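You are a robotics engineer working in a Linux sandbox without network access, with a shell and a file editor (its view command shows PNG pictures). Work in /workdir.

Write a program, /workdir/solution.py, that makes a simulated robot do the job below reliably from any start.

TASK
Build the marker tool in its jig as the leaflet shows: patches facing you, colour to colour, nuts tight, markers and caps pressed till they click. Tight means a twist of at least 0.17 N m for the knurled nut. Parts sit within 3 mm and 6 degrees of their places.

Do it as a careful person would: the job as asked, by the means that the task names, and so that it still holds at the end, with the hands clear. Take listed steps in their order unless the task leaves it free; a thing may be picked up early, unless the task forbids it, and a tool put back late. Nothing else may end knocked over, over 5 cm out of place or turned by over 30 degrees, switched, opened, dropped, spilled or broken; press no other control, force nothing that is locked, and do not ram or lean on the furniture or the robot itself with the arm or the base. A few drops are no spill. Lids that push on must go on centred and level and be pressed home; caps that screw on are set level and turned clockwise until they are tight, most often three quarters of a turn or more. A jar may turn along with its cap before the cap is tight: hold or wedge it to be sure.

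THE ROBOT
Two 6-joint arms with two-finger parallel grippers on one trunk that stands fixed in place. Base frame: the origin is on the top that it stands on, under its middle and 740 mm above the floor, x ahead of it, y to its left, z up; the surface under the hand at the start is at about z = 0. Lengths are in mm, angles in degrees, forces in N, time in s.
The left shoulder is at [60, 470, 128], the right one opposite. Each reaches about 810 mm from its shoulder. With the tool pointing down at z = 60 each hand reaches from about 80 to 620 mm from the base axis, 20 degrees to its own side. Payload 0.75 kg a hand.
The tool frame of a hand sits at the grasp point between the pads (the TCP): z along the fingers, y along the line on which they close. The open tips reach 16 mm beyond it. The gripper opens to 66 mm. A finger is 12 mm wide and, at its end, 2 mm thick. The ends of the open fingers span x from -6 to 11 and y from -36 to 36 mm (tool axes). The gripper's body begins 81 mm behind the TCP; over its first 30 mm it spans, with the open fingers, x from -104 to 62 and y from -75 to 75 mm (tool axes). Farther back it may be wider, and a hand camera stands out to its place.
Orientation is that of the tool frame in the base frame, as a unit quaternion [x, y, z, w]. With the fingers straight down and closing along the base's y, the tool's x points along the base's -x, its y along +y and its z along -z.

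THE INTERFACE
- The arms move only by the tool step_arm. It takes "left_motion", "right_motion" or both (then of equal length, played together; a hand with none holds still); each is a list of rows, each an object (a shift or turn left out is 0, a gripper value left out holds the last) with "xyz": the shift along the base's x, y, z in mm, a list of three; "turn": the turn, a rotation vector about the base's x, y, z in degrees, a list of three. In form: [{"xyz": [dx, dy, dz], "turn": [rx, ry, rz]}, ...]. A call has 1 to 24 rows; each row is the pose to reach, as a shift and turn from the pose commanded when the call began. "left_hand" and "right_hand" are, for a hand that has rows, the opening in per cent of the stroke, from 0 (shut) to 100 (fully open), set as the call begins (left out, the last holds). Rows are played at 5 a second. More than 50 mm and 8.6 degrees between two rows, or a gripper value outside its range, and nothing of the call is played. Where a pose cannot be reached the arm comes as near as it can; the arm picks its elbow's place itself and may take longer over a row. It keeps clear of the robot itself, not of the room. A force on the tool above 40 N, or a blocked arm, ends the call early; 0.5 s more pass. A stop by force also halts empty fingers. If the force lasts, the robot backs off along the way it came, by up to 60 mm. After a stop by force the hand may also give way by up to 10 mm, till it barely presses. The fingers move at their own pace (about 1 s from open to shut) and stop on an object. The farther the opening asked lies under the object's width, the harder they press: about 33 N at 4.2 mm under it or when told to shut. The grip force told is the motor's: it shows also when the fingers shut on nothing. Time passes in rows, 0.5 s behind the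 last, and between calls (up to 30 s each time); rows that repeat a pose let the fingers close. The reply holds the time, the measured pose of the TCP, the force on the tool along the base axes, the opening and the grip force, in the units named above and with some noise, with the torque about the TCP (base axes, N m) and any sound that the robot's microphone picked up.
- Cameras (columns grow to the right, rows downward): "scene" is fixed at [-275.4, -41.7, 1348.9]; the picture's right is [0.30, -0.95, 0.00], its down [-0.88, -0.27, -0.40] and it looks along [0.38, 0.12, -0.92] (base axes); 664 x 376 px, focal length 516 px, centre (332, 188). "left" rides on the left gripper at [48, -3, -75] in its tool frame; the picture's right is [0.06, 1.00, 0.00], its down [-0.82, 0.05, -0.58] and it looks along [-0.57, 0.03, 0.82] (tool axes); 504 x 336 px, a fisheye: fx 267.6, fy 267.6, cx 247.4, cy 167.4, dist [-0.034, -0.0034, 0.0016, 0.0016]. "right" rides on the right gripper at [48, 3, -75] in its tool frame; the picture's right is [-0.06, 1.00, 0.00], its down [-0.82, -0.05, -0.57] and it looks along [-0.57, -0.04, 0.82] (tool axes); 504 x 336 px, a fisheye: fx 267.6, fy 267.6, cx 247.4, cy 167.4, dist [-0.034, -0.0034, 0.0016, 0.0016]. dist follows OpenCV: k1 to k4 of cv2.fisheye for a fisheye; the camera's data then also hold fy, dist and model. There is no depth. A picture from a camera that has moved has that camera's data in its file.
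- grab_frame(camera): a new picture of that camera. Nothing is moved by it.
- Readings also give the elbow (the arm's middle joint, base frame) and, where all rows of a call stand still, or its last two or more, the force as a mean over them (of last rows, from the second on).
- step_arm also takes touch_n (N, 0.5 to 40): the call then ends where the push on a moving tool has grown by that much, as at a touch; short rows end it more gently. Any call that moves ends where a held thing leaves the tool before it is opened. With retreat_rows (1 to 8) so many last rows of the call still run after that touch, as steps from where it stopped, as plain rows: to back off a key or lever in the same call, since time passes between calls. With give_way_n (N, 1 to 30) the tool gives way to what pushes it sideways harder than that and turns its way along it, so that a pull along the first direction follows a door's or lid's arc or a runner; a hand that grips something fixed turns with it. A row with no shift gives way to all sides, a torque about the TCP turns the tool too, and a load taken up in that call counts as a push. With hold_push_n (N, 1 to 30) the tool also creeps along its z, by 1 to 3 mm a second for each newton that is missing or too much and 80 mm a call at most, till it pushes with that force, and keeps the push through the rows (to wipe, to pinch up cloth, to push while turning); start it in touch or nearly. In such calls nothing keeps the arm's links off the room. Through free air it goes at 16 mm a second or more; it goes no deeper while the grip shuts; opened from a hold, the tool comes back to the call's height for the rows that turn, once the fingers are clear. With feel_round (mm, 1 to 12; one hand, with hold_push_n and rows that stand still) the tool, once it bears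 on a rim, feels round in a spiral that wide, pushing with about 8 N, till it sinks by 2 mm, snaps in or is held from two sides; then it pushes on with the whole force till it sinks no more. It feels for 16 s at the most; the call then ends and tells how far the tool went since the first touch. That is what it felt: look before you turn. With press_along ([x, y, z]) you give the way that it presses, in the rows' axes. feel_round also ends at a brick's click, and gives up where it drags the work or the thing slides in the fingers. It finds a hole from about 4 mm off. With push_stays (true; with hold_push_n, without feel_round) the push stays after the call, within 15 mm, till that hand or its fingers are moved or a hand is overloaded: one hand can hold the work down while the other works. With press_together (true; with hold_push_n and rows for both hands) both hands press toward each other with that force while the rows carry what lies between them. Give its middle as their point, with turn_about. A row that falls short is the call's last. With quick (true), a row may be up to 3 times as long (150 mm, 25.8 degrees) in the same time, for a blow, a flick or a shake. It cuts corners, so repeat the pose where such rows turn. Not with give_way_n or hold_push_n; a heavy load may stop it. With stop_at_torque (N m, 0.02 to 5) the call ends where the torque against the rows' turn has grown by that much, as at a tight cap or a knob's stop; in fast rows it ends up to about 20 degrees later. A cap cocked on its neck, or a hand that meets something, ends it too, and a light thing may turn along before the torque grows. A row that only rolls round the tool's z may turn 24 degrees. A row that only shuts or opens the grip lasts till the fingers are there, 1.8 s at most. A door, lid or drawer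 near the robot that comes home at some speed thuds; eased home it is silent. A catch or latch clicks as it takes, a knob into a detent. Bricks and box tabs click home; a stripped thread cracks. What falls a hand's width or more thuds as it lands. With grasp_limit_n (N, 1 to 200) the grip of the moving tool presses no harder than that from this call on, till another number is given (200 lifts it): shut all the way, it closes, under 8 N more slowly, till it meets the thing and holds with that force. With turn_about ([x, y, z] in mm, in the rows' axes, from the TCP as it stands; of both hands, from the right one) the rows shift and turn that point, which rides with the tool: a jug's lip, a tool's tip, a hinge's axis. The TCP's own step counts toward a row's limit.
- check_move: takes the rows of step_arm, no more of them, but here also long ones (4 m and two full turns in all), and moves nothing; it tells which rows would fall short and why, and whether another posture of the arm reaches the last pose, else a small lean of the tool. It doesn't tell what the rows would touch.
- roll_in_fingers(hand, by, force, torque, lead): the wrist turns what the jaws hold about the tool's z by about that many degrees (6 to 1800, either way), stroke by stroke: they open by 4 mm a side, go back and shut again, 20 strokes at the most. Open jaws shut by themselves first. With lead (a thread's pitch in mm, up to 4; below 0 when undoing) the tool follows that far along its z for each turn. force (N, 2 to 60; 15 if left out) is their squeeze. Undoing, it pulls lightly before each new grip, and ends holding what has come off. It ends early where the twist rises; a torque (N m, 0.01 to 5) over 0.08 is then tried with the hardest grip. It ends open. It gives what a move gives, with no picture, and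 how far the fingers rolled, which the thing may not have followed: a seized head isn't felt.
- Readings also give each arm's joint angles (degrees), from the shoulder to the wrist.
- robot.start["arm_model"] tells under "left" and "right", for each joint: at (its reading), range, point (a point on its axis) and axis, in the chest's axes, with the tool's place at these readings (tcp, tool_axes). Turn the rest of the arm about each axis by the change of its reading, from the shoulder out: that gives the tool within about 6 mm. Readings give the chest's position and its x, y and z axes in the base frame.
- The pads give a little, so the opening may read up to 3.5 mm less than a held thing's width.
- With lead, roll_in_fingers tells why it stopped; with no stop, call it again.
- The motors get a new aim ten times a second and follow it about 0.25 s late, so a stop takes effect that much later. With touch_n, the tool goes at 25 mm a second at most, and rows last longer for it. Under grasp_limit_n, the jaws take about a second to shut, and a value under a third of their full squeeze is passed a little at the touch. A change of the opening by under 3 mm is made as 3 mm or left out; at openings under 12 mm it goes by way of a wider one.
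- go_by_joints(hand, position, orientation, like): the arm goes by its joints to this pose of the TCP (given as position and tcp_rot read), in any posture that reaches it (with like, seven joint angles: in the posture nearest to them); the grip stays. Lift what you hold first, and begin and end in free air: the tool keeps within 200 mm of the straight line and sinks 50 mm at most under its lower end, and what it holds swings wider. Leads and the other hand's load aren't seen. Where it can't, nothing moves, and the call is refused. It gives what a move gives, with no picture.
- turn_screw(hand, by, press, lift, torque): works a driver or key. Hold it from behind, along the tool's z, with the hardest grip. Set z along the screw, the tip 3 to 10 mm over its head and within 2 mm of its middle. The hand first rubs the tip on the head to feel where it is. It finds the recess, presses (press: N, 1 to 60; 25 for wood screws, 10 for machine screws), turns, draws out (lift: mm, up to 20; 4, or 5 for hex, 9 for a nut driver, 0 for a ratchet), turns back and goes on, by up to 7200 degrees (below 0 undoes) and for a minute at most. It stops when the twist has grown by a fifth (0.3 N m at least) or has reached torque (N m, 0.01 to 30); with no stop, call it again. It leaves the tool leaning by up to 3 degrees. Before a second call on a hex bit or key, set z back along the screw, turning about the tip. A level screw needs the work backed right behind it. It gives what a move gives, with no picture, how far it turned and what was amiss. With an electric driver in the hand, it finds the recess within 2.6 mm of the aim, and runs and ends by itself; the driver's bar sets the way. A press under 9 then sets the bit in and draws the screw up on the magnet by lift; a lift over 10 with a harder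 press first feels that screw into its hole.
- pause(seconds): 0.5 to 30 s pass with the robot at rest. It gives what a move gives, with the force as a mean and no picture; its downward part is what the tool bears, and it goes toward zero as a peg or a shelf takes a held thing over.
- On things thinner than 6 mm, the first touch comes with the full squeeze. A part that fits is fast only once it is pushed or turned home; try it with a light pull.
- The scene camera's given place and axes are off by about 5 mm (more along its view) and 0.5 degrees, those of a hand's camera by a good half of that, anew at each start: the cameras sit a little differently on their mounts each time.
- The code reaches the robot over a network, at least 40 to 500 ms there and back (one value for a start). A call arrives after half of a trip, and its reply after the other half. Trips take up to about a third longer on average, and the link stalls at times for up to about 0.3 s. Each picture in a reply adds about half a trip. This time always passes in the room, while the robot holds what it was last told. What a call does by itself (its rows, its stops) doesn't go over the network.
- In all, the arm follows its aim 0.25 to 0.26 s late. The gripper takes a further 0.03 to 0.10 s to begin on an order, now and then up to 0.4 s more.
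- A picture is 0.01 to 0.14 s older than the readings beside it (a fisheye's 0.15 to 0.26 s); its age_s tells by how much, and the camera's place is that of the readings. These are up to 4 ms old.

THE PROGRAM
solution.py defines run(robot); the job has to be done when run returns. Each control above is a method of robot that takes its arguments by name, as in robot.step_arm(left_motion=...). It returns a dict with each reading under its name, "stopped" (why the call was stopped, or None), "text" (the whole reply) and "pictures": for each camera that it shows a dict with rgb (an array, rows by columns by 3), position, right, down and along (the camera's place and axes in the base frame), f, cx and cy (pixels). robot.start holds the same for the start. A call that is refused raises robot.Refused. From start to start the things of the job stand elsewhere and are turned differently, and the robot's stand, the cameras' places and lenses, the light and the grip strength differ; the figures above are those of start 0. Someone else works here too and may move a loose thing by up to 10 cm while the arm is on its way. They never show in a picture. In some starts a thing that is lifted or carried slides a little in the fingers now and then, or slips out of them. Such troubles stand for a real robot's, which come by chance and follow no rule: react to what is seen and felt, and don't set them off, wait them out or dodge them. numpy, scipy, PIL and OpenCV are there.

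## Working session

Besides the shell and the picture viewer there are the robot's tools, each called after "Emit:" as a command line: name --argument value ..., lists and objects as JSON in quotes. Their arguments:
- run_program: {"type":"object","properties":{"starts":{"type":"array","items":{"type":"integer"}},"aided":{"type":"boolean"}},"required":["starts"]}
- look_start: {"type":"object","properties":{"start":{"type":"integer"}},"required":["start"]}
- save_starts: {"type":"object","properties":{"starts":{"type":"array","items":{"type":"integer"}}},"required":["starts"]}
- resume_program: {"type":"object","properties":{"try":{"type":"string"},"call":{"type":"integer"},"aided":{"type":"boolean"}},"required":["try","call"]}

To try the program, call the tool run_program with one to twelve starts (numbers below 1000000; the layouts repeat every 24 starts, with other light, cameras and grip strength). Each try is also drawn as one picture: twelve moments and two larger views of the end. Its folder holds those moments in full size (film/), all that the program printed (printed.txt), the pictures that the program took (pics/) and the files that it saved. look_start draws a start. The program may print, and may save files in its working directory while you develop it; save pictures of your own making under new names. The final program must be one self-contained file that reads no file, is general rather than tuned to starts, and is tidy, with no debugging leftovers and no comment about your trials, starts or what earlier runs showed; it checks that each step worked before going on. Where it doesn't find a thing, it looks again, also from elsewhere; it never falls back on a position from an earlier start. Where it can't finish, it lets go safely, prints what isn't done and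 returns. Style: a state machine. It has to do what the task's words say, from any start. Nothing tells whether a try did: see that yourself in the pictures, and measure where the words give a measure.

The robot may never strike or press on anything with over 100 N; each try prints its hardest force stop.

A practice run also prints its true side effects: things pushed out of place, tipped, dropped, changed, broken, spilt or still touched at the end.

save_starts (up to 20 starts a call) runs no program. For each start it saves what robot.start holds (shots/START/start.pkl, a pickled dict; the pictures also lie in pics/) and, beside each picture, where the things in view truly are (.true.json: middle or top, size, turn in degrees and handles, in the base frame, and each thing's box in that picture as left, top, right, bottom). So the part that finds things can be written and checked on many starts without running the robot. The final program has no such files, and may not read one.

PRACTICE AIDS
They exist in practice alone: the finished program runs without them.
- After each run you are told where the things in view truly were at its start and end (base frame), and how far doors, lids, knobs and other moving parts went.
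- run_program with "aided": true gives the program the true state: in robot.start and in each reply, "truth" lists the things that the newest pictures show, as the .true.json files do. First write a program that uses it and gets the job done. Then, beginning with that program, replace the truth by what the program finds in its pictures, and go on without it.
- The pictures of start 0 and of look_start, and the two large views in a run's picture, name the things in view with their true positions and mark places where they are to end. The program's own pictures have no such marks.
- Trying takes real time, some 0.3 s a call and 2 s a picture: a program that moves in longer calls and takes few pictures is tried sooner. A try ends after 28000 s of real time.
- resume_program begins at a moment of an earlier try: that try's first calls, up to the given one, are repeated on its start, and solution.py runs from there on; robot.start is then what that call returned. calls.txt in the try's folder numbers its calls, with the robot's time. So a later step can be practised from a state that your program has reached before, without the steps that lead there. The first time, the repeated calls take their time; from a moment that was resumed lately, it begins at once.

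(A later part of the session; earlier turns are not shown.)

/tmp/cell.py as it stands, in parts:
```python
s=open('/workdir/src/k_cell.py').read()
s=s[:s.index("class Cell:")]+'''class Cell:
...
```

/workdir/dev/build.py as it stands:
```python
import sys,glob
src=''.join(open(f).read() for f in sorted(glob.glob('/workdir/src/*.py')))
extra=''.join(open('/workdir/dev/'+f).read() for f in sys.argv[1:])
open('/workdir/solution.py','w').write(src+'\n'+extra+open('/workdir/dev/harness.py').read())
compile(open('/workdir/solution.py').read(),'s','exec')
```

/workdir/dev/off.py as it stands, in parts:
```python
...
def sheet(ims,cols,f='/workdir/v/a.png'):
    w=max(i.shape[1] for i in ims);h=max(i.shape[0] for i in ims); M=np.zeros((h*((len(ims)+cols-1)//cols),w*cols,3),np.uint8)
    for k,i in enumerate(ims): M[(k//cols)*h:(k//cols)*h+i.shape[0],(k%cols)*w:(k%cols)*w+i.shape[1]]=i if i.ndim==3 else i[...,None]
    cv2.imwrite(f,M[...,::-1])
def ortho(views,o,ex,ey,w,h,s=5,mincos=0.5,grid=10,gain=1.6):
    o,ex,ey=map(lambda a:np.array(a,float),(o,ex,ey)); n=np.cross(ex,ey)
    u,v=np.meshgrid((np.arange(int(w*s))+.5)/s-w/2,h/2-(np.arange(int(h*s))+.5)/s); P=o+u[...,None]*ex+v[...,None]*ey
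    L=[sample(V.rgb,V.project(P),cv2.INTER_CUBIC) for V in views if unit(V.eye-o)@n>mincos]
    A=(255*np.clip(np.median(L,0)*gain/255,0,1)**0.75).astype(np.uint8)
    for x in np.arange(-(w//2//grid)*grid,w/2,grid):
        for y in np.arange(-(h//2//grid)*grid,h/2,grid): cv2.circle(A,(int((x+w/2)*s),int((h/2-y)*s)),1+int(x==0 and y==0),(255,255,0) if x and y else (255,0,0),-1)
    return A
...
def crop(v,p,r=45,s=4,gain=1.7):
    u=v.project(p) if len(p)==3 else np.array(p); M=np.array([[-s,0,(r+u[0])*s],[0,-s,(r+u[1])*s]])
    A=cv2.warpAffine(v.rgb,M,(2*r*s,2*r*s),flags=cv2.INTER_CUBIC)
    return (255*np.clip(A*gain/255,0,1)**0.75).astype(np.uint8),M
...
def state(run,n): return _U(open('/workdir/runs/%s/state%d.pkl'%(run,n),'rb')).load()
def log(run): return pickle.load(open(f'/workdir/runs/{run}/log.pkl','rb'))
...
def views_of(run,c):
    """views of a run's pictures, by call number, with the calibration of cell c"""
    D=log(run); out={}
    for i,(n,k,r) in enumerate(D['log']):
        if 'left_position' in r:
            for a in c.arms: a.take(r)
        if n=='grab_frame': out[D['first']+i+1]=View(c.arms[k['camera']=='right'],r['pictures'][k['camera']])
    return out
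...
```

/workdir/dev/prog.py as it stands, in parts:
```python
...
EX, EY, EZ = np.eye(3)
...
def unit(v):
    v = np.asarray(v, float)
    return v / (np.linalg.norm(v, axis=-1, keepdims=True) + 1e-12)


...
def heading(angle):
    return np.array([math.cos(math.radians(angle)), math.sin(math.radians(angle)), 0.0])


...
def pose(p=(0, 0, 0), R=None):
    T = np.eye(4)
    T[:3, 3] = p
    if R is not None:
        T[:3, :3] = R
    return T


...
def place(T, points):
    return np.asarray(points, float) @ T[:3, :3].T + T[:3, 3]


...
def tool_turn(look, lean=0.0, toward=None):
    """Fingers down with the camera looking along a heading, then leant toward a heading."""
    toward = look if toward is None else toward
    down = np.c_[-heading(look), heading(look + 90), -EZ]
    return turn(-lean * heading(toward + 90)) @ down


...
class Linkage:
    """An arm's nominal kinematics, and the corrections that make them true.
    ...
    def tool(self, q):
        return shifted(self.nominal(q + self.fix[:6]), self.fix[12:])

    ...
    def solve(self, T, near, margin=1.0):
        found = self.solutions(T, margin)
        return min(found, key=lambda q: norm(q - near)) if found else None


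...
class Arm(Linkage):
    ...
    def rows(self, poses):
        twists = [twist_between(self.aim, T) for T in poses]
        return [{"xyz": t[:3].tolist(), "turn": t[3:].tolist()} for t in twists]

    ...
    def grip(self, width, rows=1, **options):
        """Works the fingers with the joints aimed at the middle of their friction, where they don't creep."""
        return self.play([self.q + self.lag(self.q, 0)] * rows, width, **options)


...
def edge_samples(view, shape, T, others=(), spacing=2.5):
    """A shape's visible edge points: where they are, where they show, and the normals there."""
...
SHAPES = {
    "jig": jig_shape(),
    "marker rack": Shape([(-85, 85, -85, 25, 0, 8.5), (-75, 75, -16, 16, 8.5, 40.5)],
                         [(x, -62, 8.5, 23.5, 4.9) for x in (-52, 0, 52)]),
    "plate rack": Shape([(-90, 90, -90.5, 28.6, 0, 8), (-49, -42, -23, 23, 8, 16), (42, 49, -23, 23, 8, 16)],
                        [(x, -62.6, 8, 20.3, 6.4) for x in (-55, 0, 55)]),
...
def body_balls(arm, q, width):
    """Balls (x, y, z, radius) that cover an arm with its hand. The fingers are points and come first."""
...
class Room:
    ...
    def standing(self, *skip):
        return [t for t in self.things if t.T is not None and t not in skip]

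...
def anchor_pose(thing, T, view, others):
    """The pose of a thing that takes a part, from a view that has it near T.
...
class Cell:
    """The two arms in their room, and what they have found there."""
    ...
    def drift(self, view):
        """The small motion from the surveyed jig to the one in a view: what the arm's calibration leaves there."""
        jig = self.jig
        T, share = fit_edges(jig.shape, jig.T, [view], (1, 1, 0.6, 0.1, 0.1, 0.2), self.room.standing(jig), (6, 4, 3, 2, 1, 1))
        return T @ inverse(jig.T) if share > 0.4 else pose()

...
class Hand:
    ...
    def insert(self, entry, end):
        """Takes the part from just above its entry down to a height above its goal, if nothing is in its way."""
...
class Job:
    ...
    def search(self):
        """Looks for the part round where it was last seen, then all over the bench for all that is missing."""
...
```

```bash
cd /workdir && cat src/g_room.py
```

```text
# ------------------------------------------------------------- keeping clear

FINGER_STATIONS = np.array([16, 10, 4, -3, -11, -20, -30, -42, -55, -72])
STRAYS = 40.0
FOOT_ZONE = turned_shape((0, 86, 115))


def body_balls(arm, q, width):
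    """Balls (x, y, z, radius) that cover an arm with its hand. The fingers are points and come first."""
    T, points, axes = arm.chain(q + arm.fix[:6])
    fingers = finger_points(width, FINGER_STATIONS).reshape(-1, 3)
    hand = np.vstack([np.c_[fingers, np.zeros(len(fingers))], HAND_BALLS])
    hand[:, :3] = place(T, hand[:, :3])
    shoulder, elbow, wrist = points[1:4]
    corner = shoulder + turn(-axes[1] * 11.31) @ (elbow - shoulder) * 0.98
    links = [(*(elbow + t * (wrist - elbow)), 36) for t in np.linspace(0.1, 0.9, 6)]
    links += [(*(p + side * 33 * axes[1]), 24) for p in (corner, elbow) for side in (-1, 1)]
    return np.vstack([hand, links]) + np.r_[arm.fix[12:], 0]


def guard_gap(arm, q, width):
    """How far the hand is from the zone round its arm's foot that the robot, going by its readings, keeps out of."""
    if norm((arm.nominal(q)[:3, 3] - arm.shoulder)[:2]) > 300:
        return math.inf
    balls = body_balls(arm, q - arm.fix[:6], width)
    return (FOOT_ZONE.distance(balls[:, :3] - arm.fix[12:] - arm.shoulder * (1, 1, 0)) - balls[:, 3]).min()


def fixed_things():
    """The robot's pole and the arms' feet."""
    foot = turned_shape((0, 22, 112), (22, 150, 66))
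    return [Thing("pole", turned_shape((0, 900, 52)), pose()),
            Thing("foot", foot, pose((60, 470, 0))), Thing("foot", foot, pose((60, -470, 0)))]


class Room:
    """What the hands have to keep clear of."""

    def __init__(self):
        self.things = fixed_things()
        self.wall = 595.0
        self.cramped = False  # whether grasps may be planned without a margin

    def standing(self, *skip):
        return [t for t in self.things if t.T is not None and t not in skip]

    def gaps(self, balls, skip=()):
        """Each ball's distance from the nearest thing, up to 40 mm."""
        centres, radii = balls[:, :3], balls[:, 3]
        gaps = np.minimum(self.wall - centres[:, 1] - radii, 40.0)
        things = self.standing(*skip)
        middles, sizes = np.array([t.middle for t in things]), np.array([t.shape.radius for t in things])
        near = np.linalg.norm(centres - middles[:, None], axis=2) < sizes[:, None] + radii + 40
        for thing, which in zip(things, near):
            if which.any():
                gaps[which] = np.minimum(gaps[which], thing.distance(centres[which]) - radii[which])
        return gaps

    def clearance(self, arm, q, width):
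        """How far an arm and its load are from everything, and from the layer where strays may lie."""
        balls = body_balls(arm, q, width)
        if arm.load is not None:
            hull = place(arm.tool(q) @ arm.hold, arm.load.shape.hull)
            balls = np.vstack([balls, np.c_[hull, np.zeros(len(hull))]])
        return min(self.gaps(balls, [arm.load]).min(), (balls[:, 2] - balls[:, 3]).min() - STRAYS, guard_gap(arm, q, width))

    def leg_is_free(self, arm, a, b, width, needs):
        """Whether the joints can go straight from a to b. needs gives the room wanted at a point."""
        ends = arm.tool(a)[:3, 3], arm.tool(b)[:3, 3]
        count = math.ceil(max(norm(ends[0] - ends[1]) / 18, np.abs(b - a).max() / 5, 1))
        for i in sorted(range(1, count + 1), key=lambda i: -(i & -i)):
            q = a + (b - a) * i / count
            if self.clearance(arm, q, width) < needs(q):
                return False
        return True

    def way(self, arm, goal, width, thorough=True):
        """Joint readings that lead to the goal through free air, or None."""
        ends = [(arm.tool(q)[:3, 3], self.clearance(arm, q, width)) for q in (arm.q, goal)]
        for most, growth in ((18.0, 0.12), (9.0, 0.04))[:1 + thorough]:
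            def needs(q):
                at = arm.tool(q)[:3, 3]
                return min([most] + [room - 2 + growth * norm(at - end) for end, room in ends])

            def free(a, b):
                key = a.tobytes() + b.tobytes()
                if key not in known:
                    known[key] = self.leg_is_free(arm, a, b, width, needs)
                return known[key]

            known = {}
            way = plain_way(arm, goal, free)
            if way is not None:
                return way
        return grown_way(arm.q, goal, free) if thorough else None


def detours(arm, q):
    """Joint readings above and beside q."""
    T = arm.tool(q)
    out = unit((T[:3, 3] - arm.shoulder) * (1, 1, 0))
    steps = ((50, 0), (110, 0), (60, 60), (60, -60), (170, 0), (130, 110), (130, -110), (0, 90))
    found = [arm.solve(shifted(T, up * EZ + away * out), q) for up, away in steps]
    return [new for new in found if new is not None] + [q - (0, lift, 0, 0, 0, 0) for lift in (8, 16) if q[1] > 0]


def plain_way(arm, goal, free):
    """The shortest of the ways over a few likely points whose legs are all free."""
    start = arm.q
    if free(start, goal):
        return [goal]
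    firsts = [q for q in detours(arm, start) if free(start, q)]
    lasts = [q for q in detours(arm, goal) if free(q, goal)]
    high = [np.r_[max(q[0], 20), -5, 85, 0, 90, q[5]] for q in (start, goal, (start + goal) / 2)]
    ways = [[q] for q in firsts + lasts + detours(arm, (start + goal) / 2) + high] + [[a, b] for a in firsts for b in lasts]
    ways += [[a, m, b] for a in firsts[:2] for m in high for b in lasts[:2]]
    length = lambda way: np.abs(np.diff([start, *way, goal], axis=0)[:, :5]).sum() + 15 * len(way)
    for way in sorted(ways, key=length):
        if all(free(a, b) for a, b in zip([start] + way, way + [goal])):
            return way + [goal]
    return None


def grown_way(start, goal, free):
    """A way found by growing random trees from both ends till they can be joined, or None."""
    random, trees = np.random.default_rng(0), ([[start]], [[goal]])
    low = np.maximum(np.minimum(start, goal) - (30, 40, 40, 30, 30, 30), JOINT_RANGE[:, 0] + 5)
    high = np.minimum(np.maximum(start, goal) + (30, 10, 25, 30, 30, 30), JOINT_RANGE[:, 1] - 5)
    nearest = lambda tree, q: min(tree, key=lambda branch: norm(branch[-1] - q))
    for n in range(500):
        aim = random.uniform(low, high)
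        branch = nearest(trees[n % 2], aim)
        new = branch[-1] + unit(aim - branch[-1]) * random.uniform(4, 25)
        if new[4] > 12 and free(branch[-1], new):
            trees[n % 2].append(branch + [new])
            other = nearest(trees[1 - n % 2], new)
            if free(new, other[-1]):
                way = (branch + [new] + other[::-1])[::1 - 2 * (n % 2)]
                short = [0]
                while short[-1] < len(way) - 1:
                    at = short[-1]
                    short.append(next((k for k in range(len(way) - 1, at + 1, -1) if free(way[at], way[k])), at + 1))
                return [way[k] for k in short[1:]]
    return None
```

```bash
cd /workdir && awk '/^teal marker/,/^teal cap/' runs/055*/printed.txt | tr -s ' ' | grep -v "pick\|HEARD\|press" | cut -c1-110; python3 - <<'E'
import sys; sys.path.insert(0,'/workdir/dev')
from off import *
import re
D=log('055_start116'); L=Linkage('right')
for i,(n,k,r) in enumerate(D['log']):
    if 'out of reach' in r.get('text',''):
        q=np.delete(np.array(r['right_joint angles']),2); B=body_balls(L,q,r['right_width']); d=np.hypot(B[:,0],B[:,1])-B[:,3]; j=d.argmin()
        print(i+1,r['right_position'],q,re.search(r'short by [\d.]+',r['text'])[0],B[j],round(d[j],1))
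print(state('055_start116',1025).cell.right.fix)
E
```

```text
teal marker left cost 4.5 lean 15 31.4 31.4
 grip 10.4 [-0.45 -0.39 -0.34 0.29 -0.56 0.08]
 hold [ 0.27 -0.06 0.26 0.52 0.24 -0.13] 0.64 10.4
 hold [ 0.34 -0.02 0.09 0.44 0.13 -0.11] 0.66 10.4
 anchor [-0.24 1.01 -0.32] 0.73
 anchor goal [ 1.06 -0.15 0.12] 5.1
 hold [ 0.35 -0.12 0.08 0.48 0.12 -0.12] 0.64 10.4
 anchor [ 1.09 -0.27 0.33] 0.47
 anchor goal [ 0.32 -1.99 0.94] 5.24
 aligned [-0.14 -0.25 1.09] [-0.35 0.47 -0.04]
 enter 33 [-0.13 -1.87 39.99 -0.44 0.35 0.15] [-0.6 4.3 11.5]
trouble: the teal marker does not go in
 hold [ 0.32 0.21 -0.01 0.21 0.03 -0.05] 0.65 10.4
 anchor [-0.65 1.03 -0.35] 0.76
 anchor goal [1.03 0.02 0.16] 5.07
 hold [ 0.37 0.04 0.02 0.3 0.1 -0.07] 0.61 10.4
 anchor [ 0.73 -0.51 0.09] 0.36
 anchor goal [-0.07 -1.64 0.7 ] 5.32
 aligned [-0.22 0. 0.67] [-0.05 -0.28 0.3 ]
 enter 33 [ 0.23 -2.35 40.49 -0.23 -0.35 0.47] [-3.3 8.5 9.6]
trouble: the teal marker does not go in
 hold [ 0.37 0.25 -0.01 0.21 0.12 -0.05] 0.65 10.4
 anchor [-0.59 1.03 -0.34] 0.76
 anchor goal [ 1.2 -0.62 0.03] 3.9
 hold [ 0.4 -0.03 0.07 0.35 0.21 -0.08] 0.63 10.4
 anchor [ 0.39 -0.79 -0.05] 0.45
 anchor goal [-0.46 -2.1 0.63] 4.91
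 aligned [ 0.21 -0.12 0.79] [ 0.32 0.51 -0.3 ]
 enter 33 [ 0.38 -2.76 40.24 0.34 0.69 -0.42] [-3.5 5.2 9.2]
trouble: the teal marker does not go in
 hold [ 0.59 0.1 -0.07 0.34 0.38 -0.08] 0.66 10.4
 anchor [-0.59 1.15 -0.42] 0.72
 anchor goal [1.76 0.78 0.06] 4.61
 hold [ 0.48 -0.1 -0.06 0.42 0.34 -0.1 ] 0.62 10.4
 anchor [-0.89 1.19 -0.14] 0.57
 anchor goal [2. 1.07 0.55] 4.61
 aligned [0.28 0.01 0. ] [0.09 0.43 0.07]
 enter 33 [-0.18 0.3 32.77 1.19 1.12 0.09] [-1.3 2.1 0. ]
 sink 28 [-0.19 -0.49 28.31 0.36 -0.09 0.21] [ 6.3 -10.2 3.3]
 sink 4 [-0.18 -0.69 3.57 0.1 0.04 0.32] [ 0.2 -3.3 4.9]
 sink -1 [ 0.24 -2.68 1.87 -0.28 -0.09 0.5 ] [ 1.3 -4.2 14.9]
 check [ 1.96 0.74 2.01 0.04 0.2 -0. ] 0.35
[549 t=902] teal marker
purple marker left cost 11.4 lean 35 23.4 31.4
 grip 10.4 [ 2.56 0. 1.57 0.01 -0.08 0.23]
 hold [ 0.4 -0.22 -0.16 0.54 0.15 -0.38] 0.67 10.4
 hold [-0.01 -0.16 0.14 0.46 -0.02 -0.32] 0.66 10.4
 anchor [-1.11 -0.25 -0.47] 0.53
 anchor goal [ 0.43 0.59 -0.38] 5.19
 hold [ 0.86 -0.11 -0.47 0.44 0.53 -0.3 ] 0.67 10.4
 anchor [-1.02 -0.14 -0.66] 0.58
 anchor goal [ 0.4 0.3 -0.57] 5.19
 aligned [-0.32 -0.23 0.72] [ 0.96 -0.68 -0.36]
 enter 33 [-2.26 -3.67 40.92 0.42 -0.03 -0.22] [-4.9 8.2 10.8]
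trouble: the purple marker does not go in
 hold [ 0.1 -0.21 -0.16 0.51 0.35 -0.35] 0.64 10.4
 anchor [-0.98 0.06 -0.38] 0.44
 anchor goal [ 0.27 0.46 -0.27] 4.82
 hold [ 0.48 -0.16 -0.42 0.47 0.6 -0.32] 0.63 10.4
 anchor [1.15 0.43 0.19] 0.4
 anchor goal [-0.28 -2.03 0.43] 4.98
 aligned [ 0.24 0.07 -0.48] [ 0.07 0.02 -0.14]
 enter 33 [-0.65 -2.56 40.41 -0.29 0.32 -0.16] [-5.2 7.3 8.3]
trouble: the purple marker does not go in
 hold [ 0.2 -0. -0.24 0.35 0.49 -0.24] 0.65 10.4
 anchor [-0.93 0.02 -0.34] 0.35
 anchor goal [ 0.36 -0.52 -0.11] 4.81
 hold [ 0.42 -0.07 -0.39 0.37 0.62 -0.26] 0.64 10.4
 anchor [-0.97 0.42 -0.68] 0.57
 anchor goal [ 0.71 -0.72 -0.38] 4.81
 aligned [0.08 0.19 0.57] [ 0.08 -0.02 -0.61]
 enter 33 [-0.16 0.55 34.27 0.76 0.95 -0.48] [-0.3 1.8 2.1]
 sink 28 [-0.59 0.11 27.14 -0.08 0.34 0.14] [ 7.5 -6.8 2.1]
 sink 4 [ 0.88 -0.76 5.68 -0.04 0.14 0.36] [ 2. -0.5 4.9]
 sink -1 [ 0.11 -1.74 2.49 -0.46 0.14 0.42] [ 3.7 -0.9 13.9]
 check [ 1.14 -0.38 0.96 0.08 0.12 -0. ] 0.62
[605 t=977] purple marker
orange marker left cost 5.9 lean 25 31.4 31.4
 grip 10.4 [-1.08 -0.12 -0.26 0.1 -0.08 0.17]
 hold [ 0.7 -0.14 -0.19 0.59 0.29 -0.27] 0.63 10.4
 hold [ 0.74 -0.02 -0.24 0.45 0.19 -0.21] 0.63 10.4
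 anchor [-0.12 0.2 -0.48] 0.69
 anchor goal [ 0.23 -0.74 -0.43] 4.83
 hold [ 1.72 0.04 -0.68 0.42 0.81 -0.18] 0.62 10.4
 anchor [-0.58 0.24 -0.26] 0.65
 anchor goal [ 0.52 -0.5 -0.33] 4.98
 aligned [-0.29 0.08 0.19] [ 0.48 0.15 -0.09]
 enter 33 [-0.1 -0.08 32.3 1.32 1.03 -0.23] [-3.2 1.3 0.8]
 sink 28 [ 1.17 0.71 27.17 0.39 0.06 0.3 ] [ 7.5 -7. 2.4]
 sink 4 [ 0. 1.58 3.2 0.12 -0.15 -0.05] [ 1. -1.8 5.2]
 sink -1 [ 0.3 -1.47 2.17 -0.48 0.08 0.38] [ 2.8 -0.8 17.3]
 check [ 1.58 -0.05 1.51 -0.07 -0.04 -0. ] 0.65
[629 t=1015] orange marker
 inspect teal cap 2 0.99 0.09236917599496769
teal cap left cost 20.1 lean 65 35.2 27.2
1038 [74.8, -30.3, 25.9] [ 85.   13.2 120.3  21.6  19.  138.8] short by 4.0 [ 39.45 -36.01  59.57   0.  ] 53.4
1045 [76.5, -45.3, 52.3] [ 84.6   7.5 122.   17.6  22.9 137.6] short by 2.0 [ 64.14 -42.71 144.79  14.  ] 63.1
1052 [76.7, -44.3, 51.7] [ 84.7   7.8 121.8  17.   22.9 137.1] short by 3.0 [ 63.09 -42.07 143.36  14.  ] 61.8
1059 [77.2, -44.7, 51.8] [ 84.6   7.7 121.7  16.6  23.1 138.3] short by 3.0 [ 64.7  -41.7  144.31  14.  ] 63.0
1066 [76.7, -45.0, 51.7] [ 84.6   7.7 121.8  17.3  23.3 137.1] short by 3.0 [ 63.52 -42.56 143.66  14.  ] 62.5
1073 [76.2, -44.2, 52.3] [ 84.8   7.7 121.8  16.8  23.  135.5] short by 4.0 [ 60.99 -42.85 143.66  14.  ] 60.5
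1080 [76.7, -44.9, 51.3] [ 84.8   7.7 121.9  16.4  22.8 138.6] short by 3.0 [ 63.59 -42.19 143.55  14.  ] 62.3
1087 [76.5, -44.7, 52.3] [ 84.7   7.6 121.9  17.   22.9 137.6] short by 3.0 [ 63.45 -42.44 144.33  14.  ] 62.3
1094 [76.7, -44.1, 51.7] [ 84.8   7.7 121.9  16.9  22.5 138.1] short by 2.0 [ 63.42 -41.71 144.18  14.  ] 61.9
1101 [75.8, -44.1, 52.5] [ 84.7   7.7 121.8  17.6  22.8 136.5] short by 3.0 [ 62.68 -41.9  144.48  14.  ] 61.4Traceback (most recent call last):
  File "<stdin>", line 9, in <module>
  File "/workdir/dev/off.py", line 63, in state
    def state(run,n): return _U(open('/workdir/runs/%s/state%d.pkl'%(run,n),'rb')).load()
                             ~~~~~~~~~~~~~~~~~~~~~~~~~~~~~~~~~~~~~~~~~~~~~~~~~~~~~~~~~~^^
  File "/workdir/dev/off.py", line 62, in persistent_load
    return None if k=='robot' else {} if k=='cache' else SHAPES[k[6:]] if k.startswith('shape:') else getattr(prog,k[6:])
                                                                                                      ~~~~~~~^^^^^^^^^^^^
AttributeError: module 'prog' has no attribute 'Job2'. Did you mean: 'Job'?
```

```bash
cd /workdir && cat > dev/x14.py <<'E'
_LIMIT=400
def _STOP(job,where=None): return False
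import re
def run(robot):
    cell=Cell(robot)
    for arm,azs in ((cell.right,(-30,0,-60)),(cell.left,(30,70))):
      for az in azs:
        for z,look,lean in ((20,az+90,0),(20,az,0),(20,az+180,0),(20,az+180,35),(20,az+90,35),(20,az+180,60),(100,az+180,50),(180,az+180,50)):
            R=tool_turn(look,lean,az+180)
            rs=np.arange(200,15,-8.0); Ts=[pose(r*heading(az)+z*EZ,R) for r in rs]
            qs=[arm.solve(T,arm.q) for T in Ts]
            if any(q is None for q in qs[:12]): print(arm.side,az,z,look,lean,'no ik'); continue
            r=robot.check_move(**{arm.side+'_motion':arm.rows(Ts)})
            m=re.search(r'row (\d+): ([^;]*); short by ([\d.]+)',r['text'])
            if not m: print(arm.side,az,z,look,lean,r['text'][:150]); continue
            k=int(m[1])-1; T=pose((rs[k]+float(m[3]))*heading(az)+z*EZ,R); q=arm.solve(T,arm.q)
            if q is None: print('none',m[0]); continue
            B=body_balls(arm,q,66); d=np.hypot(B[:,0],B[:,1])-B[:,3]; j=d.argmin()
            print(arm.side,az,z,look-az,lean,m[0],'r %.0f'%(rs[k]+float(m[3])),B[j],round(d[j],1))
    print(r['text'][:1200])
E
python3 dev/build.py x14.py
```

```text
(no output)
```

Emit:
run_program --starts '[116]' --aided true

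```text
start 116: the program ran to its end; ended at 6 s after 40 calls; force stops 0; side effects: none; picture: runs/056_start116/film.png
truly, at the start (base frame, mm): tool housing middle [330.0, 143.0, 49.0], turned -2.0 degrees; retaining plate middle [278.0, 410.0, 21.0], turned -92.0 degrees; coil spring middle [175.0, 538.0, 15.0], turned 35.0 degrees; orange plunger middle [63.0, 311.0, 25.0], turned 77.0 degrees; coil spring middle [235.0, 550.0, 15.0], turned 13.0 degrees; purple plunger middle [406.0, 472.0, 25.0], turned -58.0 degrees; coil spring middle [129.0, 183.0, 15.0], turned -171.0 degrees; teal plunger middle [372.0, 355.0, 25.0], turned -150.0 degrees; orange marker middle [341.0, -78.0, 69.0], turned 90.0 degrees; orange marker cap middle [77.0, -12.0, 8.0], turned -79.0 degrees; purple marker middle [340.0, -130.0, 69.0], turned 90.0 degrees; purple marker cap middle [401.0, 242.0, 8.0], turned -90.0 degrees; teal marker middle [341.0, -26.0, 69.0], turned 90.0 degrees; teal marker cap middle [135.0, 8.0, 8.0], turned 20.0 degrees; knurled nut middle [212.0, -45.0, 8.0], turned 133.0 degrees; knurled nut middle [402.0, -121.0, 8.0], turned 143.0 degrees
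truly, at the end (base frame, mm): tool housing middle [330.0, 143.0, 49.0], turned -2.0 degrees; retaining plate middle [278.0, 410.0, 21.0], turned -92.0 degrees; coil spring middle [175.0, 538.0, 15.0], turned 35.0 degrees; orange plunger middle [63.0, 311.0, 25.0], turned 77.0 degrees; coil spring middle [235.0, 550.0, 15.0], turned 13.0 degrees; purple plunger middle [406.0, 472.0, 25.0], turned -58.0 degrees; coil spring middle [129.0, 183.0, 15.0], turned -171.0 degrees; teal plunger middle [372.0, 355.0, 25.0], turned -150.0 degrees; orange marker middle [341.0, -78.0, 69.0], turned 90.0 degrees; orange marker cap middle [77.0, -12.0, 8.0], turned -79.0 degrees; purple marker middle [340.0, -130.0, 69.0], turned 90.0 degrees; purple marker cap middle [401.0, 242.0, 8.0], turned -90.0 degrees; teal marker middle [341.0, -26.0, 69.0], turned 90.0 degrees; teal marker cap middle [135.0, 8.0, 8.0], turned 20.0 degrees; knurled nut middle [212.0, -45.0, 8.0], turned 133.0 degrees; knurled nut middle [402.0, -121.0, 8.0], turned 143.0 degrees
row 11: the arm would meet the robot's body; short by 3.0 r 123 [ 18.5  -32.04 128.    29.  ] 8.0
right -60 20 180 35 row 21: the arm would meet the robot's body; short by 8.0 r 48 [ 19.75 -34.21 157.8   29.  ] 10.5
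right -60 20 90 35 row 15: the arm would meet the robot's body; short by 4.0 r 92 [ 29.24 -45.65  26.97   0.  ] 54.2
right -60 20 180 60 row 21: the arm would meet the robot's body; short by 10.0 r 50 [ 46.03 -13.72  14.17   0.  ] 48.0
right -60 100 120 50 every row is in reach
right -60 180 120 50 every row is in reach
left 30 20 90 0 row 1: joint 6 at its end (1 is at the shoulder); short by 45.0 r 245 [166.21  82.11 114.    19.  ] 166.4
left 30 20 0 0 row 16: the arm would meet the robot's body; short by 9.0 r 89 [33.77 19.5  99.   14.  ] 25.0
left 30 20 180 0 row 12: the arm would meet the robot's body; short by 9.0 r 121 [ 30.31  17.5  128.    29.  ] 6.0
left 30 20 180 35 row 21: the arm would meet the robot's body; short by 10.0 r 50 [ 35.94  20.75 157.8   29.  ] 12.5
left 30 20 90 35 row 15: the arm would meet the robot's body; short by 6.0 r 94 [47.38 30.24 26.97  0.  ] 56.2
left 30 20 180 60 row 20: the arm would meet the robot's body; short by 4.0 r 52 [15.45 47.03 14.17  0.  ] 49.5
left 30 100 210 50 every row is in reach
left 30 180 210 50 every row is in reach
left 70 20 90 0 row 1: joint 6 at its end (1 is at the shoulder); short by 130.0 r 330 [103.62 249.61 114.    19.  ] 251.3
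left 70 20 0 0 row 16: the arm would meet the robot's body; short by 6.0 r 86 [12.31 33.83 99.   14.  ] 22.0
left 70 20 180 0 row 11: the arm would meet the robot's body; short by 8.0 r 128 [ 14.36  39.47 128.    29.  ] 13.0
left 70 20 180 35 row 21: the arm would meet the robot's body; short by 9.0 r 49 [ 13.85  38.06 157.8   29.  ] 11.5
left 70 20 90 35 row 11: joint 6 at its end (1 is at the shoulder); short by 9.0 r 129 [28.83 86.51 26.97  0.  ] 91.2
left 70 20 180 60 row 20: the arm would meet the robot's body; short by 3.0 r 51 [-18.73  45.02  14.17   0.  ] 48.8
left 70 100 180 50 row 24: the arm would meet the robot's body; short by 3.0 r 19 [ 15.89  43.65 235.3   29.  ] 17.5
left 70 180 180 50 row 24: the arm would meet the robot's body; short by 10.0 r 26 [ 18.28  50.23 315.3   29.  ] 24.5
left hand would fall short: row 24 (row 24: the arm would meet the robot's body; short by 10.0 mm and 0.0 degrees; no clear posture reaches the last pose from here; it does with the tool turned by [3.0, 9.0, -12.0] degrees about the base axes)
real 6 s cpu 1 s
```

```bash
cd /workdir && head -24 runs/056*/printed.txt | cut -c1-150; cat > dev/t25.py <<'E'
from off import *
prog.Job2=Job
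run='055_start116'
job=state(run,483); c=job.cell; V=views_of(run,c); D=log(run)
ims=[]
ks=[k for k in sorted(V) if 483<k<605]; print(ks)
for k,name in [(k,'teal plunger') for k in ks[3:5]+ks[9:11]]+[(k,'purple plunger') for k in ks[15:19]]:
    m=[s.part for s in job.steps if str(s.part)==name][0]
    v=V[k]; others=[t for t in c.room.standing(m) if t.kind!='marker']
    E=c.drift(v)@m.T
    T=anchor_pose(m,E,v,others)
    A,M=crop(v,place(m.T,(0,0,50)),36,6)
    for u in edge_samples(v,m.shape,T,others,spacing=2.5)[1]: cv2.circle(A,tuple(int(x) for x in M@np.r_[u,1]),1,(255,0,0),-1)
    hold=D['log'][k][2]['_arms'][0]['hold']
    if hold is not None:
      for u in edge_samples(v,SHAPES['marker'],v.tool@hold,spacing=2.5)[1]: cv2.circle(A,tuple(int(x) for x in M@np.r_[u,1]),1,(255,255,0),-1)
    ims.append(A)
sheet(ims,4)
E
cd dev; python3 t25.py; cd ..; python3 -c "
import cv2,glob
f=sorted(glob.glob('runs/055_start116/film/*'))
print(f[-3:])"
```

```text
right -30 20 90 0 row 14: the arm would meet the robot's body; short by 9.0 r 105 [ 32.97 -32.89 114.    19.  ] 27.6
right -30 20 0 0 row 16: the arm would meet the robot's body; short by 7.0 r 87 [ 32.04 -18.5   99.    14.  ] 23.0
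right -30 20 180 0 row 12: the arm would meet the robot's body; short by 7.0 r 119 [ 28.58 -16.5  128.    29.  ] 4.0
right -30 20 180 35 row 21: the arm would meet the robot's body; short by 8.0 r 48 [ 34.21 -19.75 157.8   29.  ] 10.5
right -30 20 90 35 row 15: the arm would meet the robot's body; short by 5.0 r 93 [ 49.01 -25.41  26.97   0.  ] 55.2
right -30 20 180 60 row 21: the arm would meet the robot's body; short by 10.0 r 50 [ 13.72 -46.03  14.17   0.  ] 48.0
right -30 100 150 50 every row is in reach
right -30 180 150 50 every row is in reach
right 0 20 90 0 row 14: the arm would meet the robot's body; short by 9.0 r 105 [ 45. -12. 114.  19.] 27.6
right 0 20 0 0 row 17: the arm would meet the robot's body; short by 9.0 r 81 [31.  0. 99. 14.] 17.0
right 0 20 180 0 row 12: the arm would meet the robot's body; short by 5.0 r 117 [ 31.  -0. 128.  29.] 2.0
none row 1: joint 6 at its end (1 is at the shoulder); short by 161.0
right 0 20 90 35 row 15: the arm would meet the robot's body; short by 4.0 r 92 [54.15  2.5  26.97  0.  ] 54.2
none row 1: joint 6 at its end (1 is at the shoulder); short by 153.0
none row 1: joint 6 at its end (1 is at the shoulder); short by 156.0
none row 1: joint 5 at its end (1 is at the shoulder); short by 195.0
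right -60 20 90 0 row 14: the arm would meet the robot's body; short by 9.0 r 105 [ 12.11 -44.97 114.    19.  ] 27.6
right -60 20 0 0 row 16: the arm would meet the robot's body; short by 6.0 r 86 [ 18.   -31.18  99.    14.  ] 22.0
right -60 20 180 0 row 11: the arm would meet the robot's body; short by 3.0 r 123 [ 18.5  -32.04 128.    29.  ] 8.0
right -60 20 180 35 row 21: the arm would meet the robot's body; short by 8.0 r 48 [ 19.75 -34.21 157.8   29.  ] 10.5
right -60 20 90 35 row 15: the arm would meet the robot's body; short by 4.0 r 92 [ 29.24 -45.65  26.97   0.  ] 54.2
right -60 20 180 60 row 21: the arm would meet the robot's body; short by 10.0 r 50 [ 46.03 -13.72  14.17   0.  ] 48.0
right -60 100 120 50 every row is in reach
right -60 180 120 50 every row is in reach
[485, 487, 494, 497, 499, 507, 509, 520, 523, 536, 538, 549, 551, 553, 557, 561, 564, 578, 580, 589, 593]
  anchor [-0.27  0.99 -0.36] 0.58
  anchor [ 0.36 -0.36  0.23] 0.38
  anchor [-0.67  1.16 -0.53] 0.63
  anchor [-1.09  1.29 -0.17] 0.5
  anchor [-1.4  -0.09 -0.55] 0.47
  anchor [-0.85 -0.17 -0.59] 0.4
  anchor [-1.35  0.37 -0.51] 0.39
  anchor [0.89 0.37 0.18] 0.32
['runs/055_start116/film/09_1225s.png', 'runs/055_start116/film/10_1506s.png', 'runs/055_start116/film/11_1764s.png']
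```

View /workdir/v/a.png

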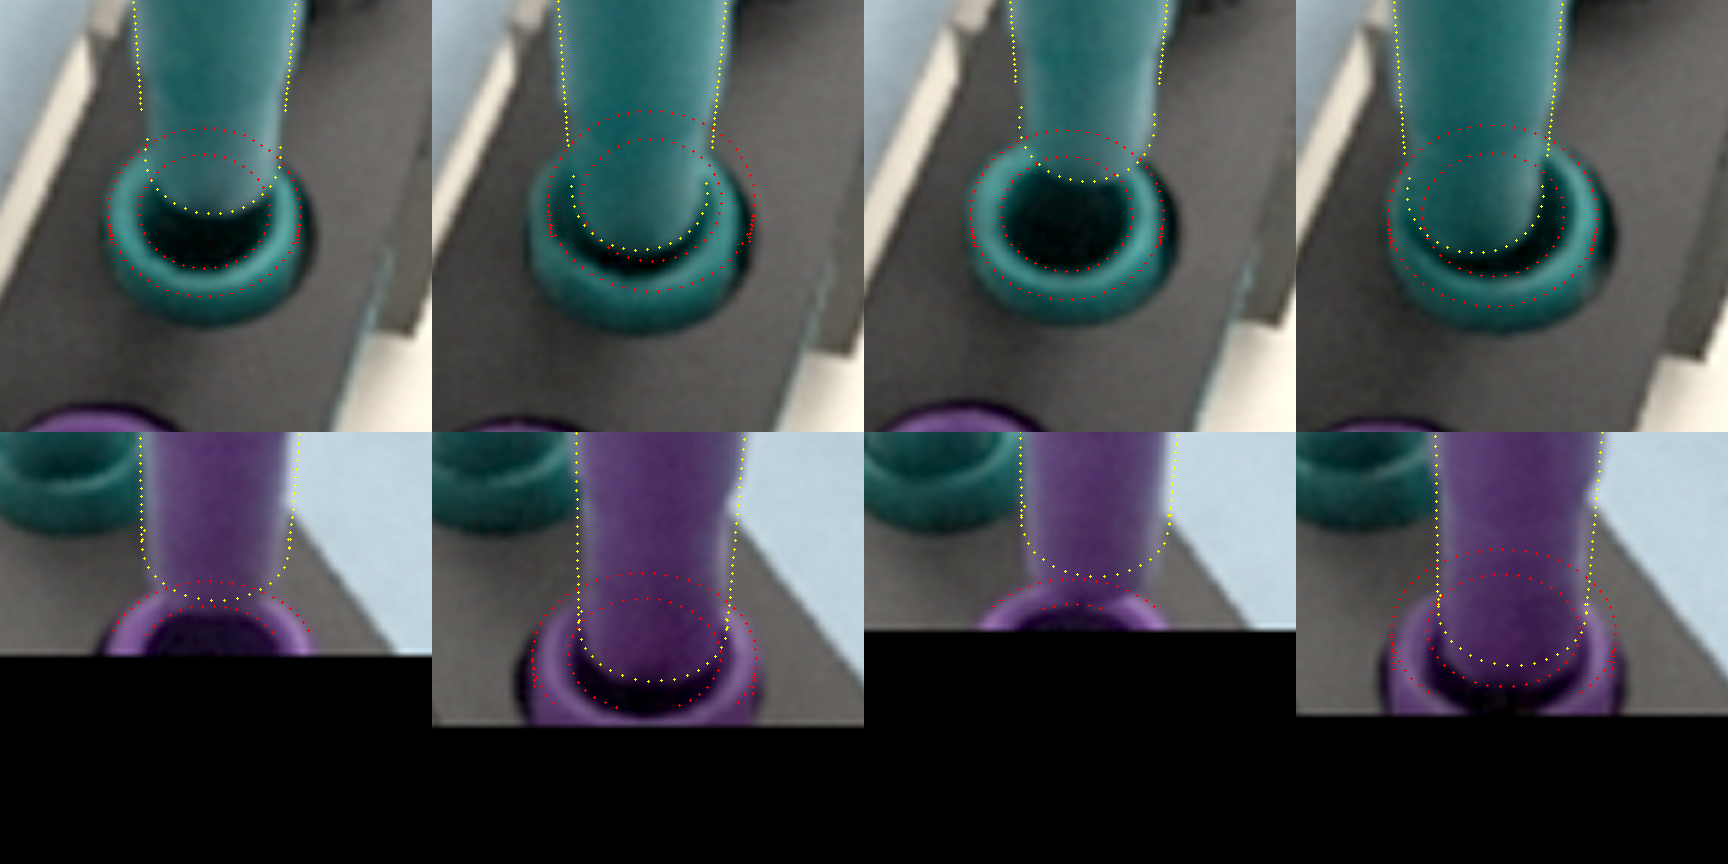

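View /workdir/runs/055_start116/film/11_1764s.png

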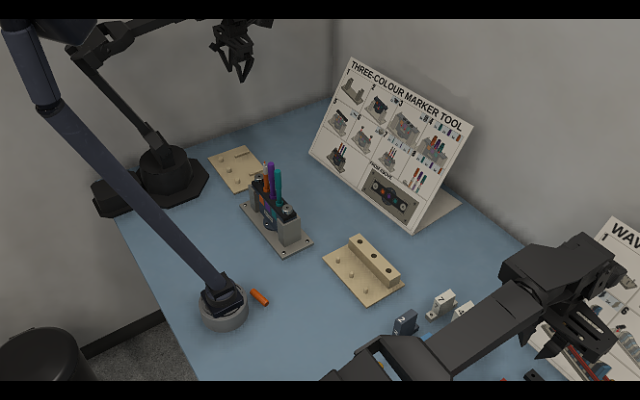

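```bash
cd /workdir && cat > dev/x14.py <<'E'
_LIMIT=400
def _STOP(job,where=None): return False
import re
def run(robot):
    cell=Cell(robot)
    for arm,azs in ((cell.right,(-100,-80,-60,-45,-30,-15)),(cell.left,(0,15,30,45,60,80,100))):
      arm.grip(0,6)
      for az in azs:
        out=[]
        for z in (10,25,40,55,70,85,100,120,150,200,260):
            R=tool_turn(az+180,65) 
            if (arm is cell.left and az<30) or (arm is cell.right and az>-30): R=tool_turn(az+180,65)
            rs=np.arange(100,6,-4.0); Ts=[pose(r*heading(az)+z*EZ,R)@pose((-2.7,0,-16)) for r in rs]
            r=robot.check_move(**{arm.side+'_motion':arm.rows(Ts)})
            m=re.search(r'row (\d+): ([^;]*); short by ([\d.]+)',r['text'])
            out.append('  - ' if not m else '  ? ' if 'body' not in m[2] else '%4.0f'%(rs[int(m[1])-1]+2))
        print(arm.side[0],'%4d'%az,''.join(out))
E
python3 dev/build.py x14.py; cat > dev/t26.py <<'E'
from off import *
import re
prog.Job2=Job
S=[]
for run in ('053_start105','049_start132','054_start137','054_start125','055_start116'):
    marks=[(int(m[1]),m[2]) for m in re.finditer(r'\[(\d+) t=\d+\] (.*)',open(f'/workdir/runs/{run}/printed.txt').read())]
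    V=views_of(run,state(run,marks[0][0]).cell); D=log(run)
    for (a,_),(b,name) in zip(marks,marks[1:]):
        if 'marker' not in name: continue
        ks=[k for k in sorted(V) if a<k<=b]
        hold=D['log'][ks[2]-1][2]['_arms'][0]['hold']
        S+=[(V[k],V[k].tool@hold) for k in ks[2:4]]
print(len(S))
ims=[]
for v,T in S[:24]:
    o=place(T,(0,0,12)); n=unit((v.eye-o)*(1,1,0)); ex=np.cross(EZ,n)
    ims.append(ortho([v],o,ex,EZ,16,44,s=10,mincos=0,grid=5))
sheet(ims,12)
pickle.dump([(0,0)],open('/dev/null','wb'))
E
cd dev; python3 t26.py
```

```text
30
```

Emit:
run_program --starts '[116]' --aided true

```text
start 116: the program ran to its end; ended at 26 s after 145 calls; force stops 0; side effects: none; picture: runs/057_start116/film.png
truly, at the start (base frame, mm): tool housing middle [330.0, 143.0, 49.0], turned -2.0 degrees; retaining plate middle [278.0, 410.0, 21.0], turned -92.0 degrees; coil spring middle [175.0, 538.0, 15.0], turned 35.0 degrees; orange plunger middle [63.0, 311.0, 25.0], turned 77.0 degrees; coil spring middle [235.0, 550.0, 15.0], turned 13.0 degrees; purple plunger middle [406.0, 472.0, 25.0], turned -58.0 degrees; coil spring middle [129.0, 183.0, 15.0], turned -171.0 degrees; teal plunger middle [372.0, 355.0, 25.0], turned -150.0 degrees; orange marker middle [341.0, -78.0, 69.0], turned 90.0 degrees; orange marker cap middle [77.0, -12.0, 8.0], turned -79.0 degrees; purple marker middle [340.0, -130.0, 69.0], turned 90.0 degrees; purple marker cap middle [401.0, 242.0, 8.0], turned -90.0 degrees; teal marker middle [341.0, -26.0, 69.0], turned 90.0 degrees; teal marker cap middle [135.0, 8.0, 8.0], turned 20.0 degrees; knurled nut middle [212.0, -45.0, 8.0], turned 133.0 degrees; knurled nut middle [402.0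, -121.0, 8.0], turned 143.0 degrees
truly, at the end (base frame, mm): tool housing middle [330.0, 143.0, 49.0], turned -2.0 degrees; retaining plate middle [278.0, 410.0, 21.0], turned -92.0 degrees; coil spring middle [175.0, 538.0, 15.0], turned 35.0 degrees; orange plunger middle [63.0, 311.0, 25.0], turned 77.0 degrees; coil spring middle [235.0, 550.0, 15.0], turned 13.0 degrees; purple plunger middle [406.0, 472.0, 25.0], turned -58.0 degrees; coil spring middle [129.0, 183.0, 15.0], turned -171.0 degrees; teal plunger middle [372.0, 355.0, 25.0], turned -150.0 degrees; orange marker middle [341.0, -78.0, 69.0], turned 90.0 degrees; orange marker cap middle [77.0, -12.0, 8.0], turned -79.0 degrees; purple marker middle [340.0, -130.0, 69.0], turned 90.0 degrees; purple marker cap middle [401.0, 242.0, 8.0], turned -90.0 degrees; teal marker middle [341.0, -26.0, 69.0], turned 90.0 degrees; teal marker cap middle [135.0, 8.0, 8.0], turned 20.0 degrees; knurled nut middle [212.0, -45.0, 8.0], turned 133.0 degrees; knurled nut middle [402.0, -121.0, 8.0], turned 143.0 degrees
r -100   46  54  50  34  34  30  18  18  10  -   - 
r  -80   ?   ?   50  34  34  30  18  14  -   -   - 
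r  -60   46  54  50  34  34  30  22  10  -   -   - 
r  -45   46  54  50  34  34  30  26  10  -   -   - 
r  -30   46  54  50  34  34  30  22  10  -   -   - 
r  -15   46  54  50  34  34  30  18  10  -   -   - 
l    0   46  54  54  34  34  30  18  10  -   -   - 
l   15   46  54  54  34  34  30  18  10  -   -   - 
l   30   46  54  54  34  34  34  22  10  -   -   - 
l   45   46  54  54  34  34  34  26  10  -   -   - 
l   60   46  54  54  34  34  34  22  14  -   -   - 
l   80   ?   ?   ?   34  ?   ?   ?   ?   -   -   - 
l  100   46  54  54  34  34  34  22  22  14  -   - 
real 21 s cpu 1 s
```

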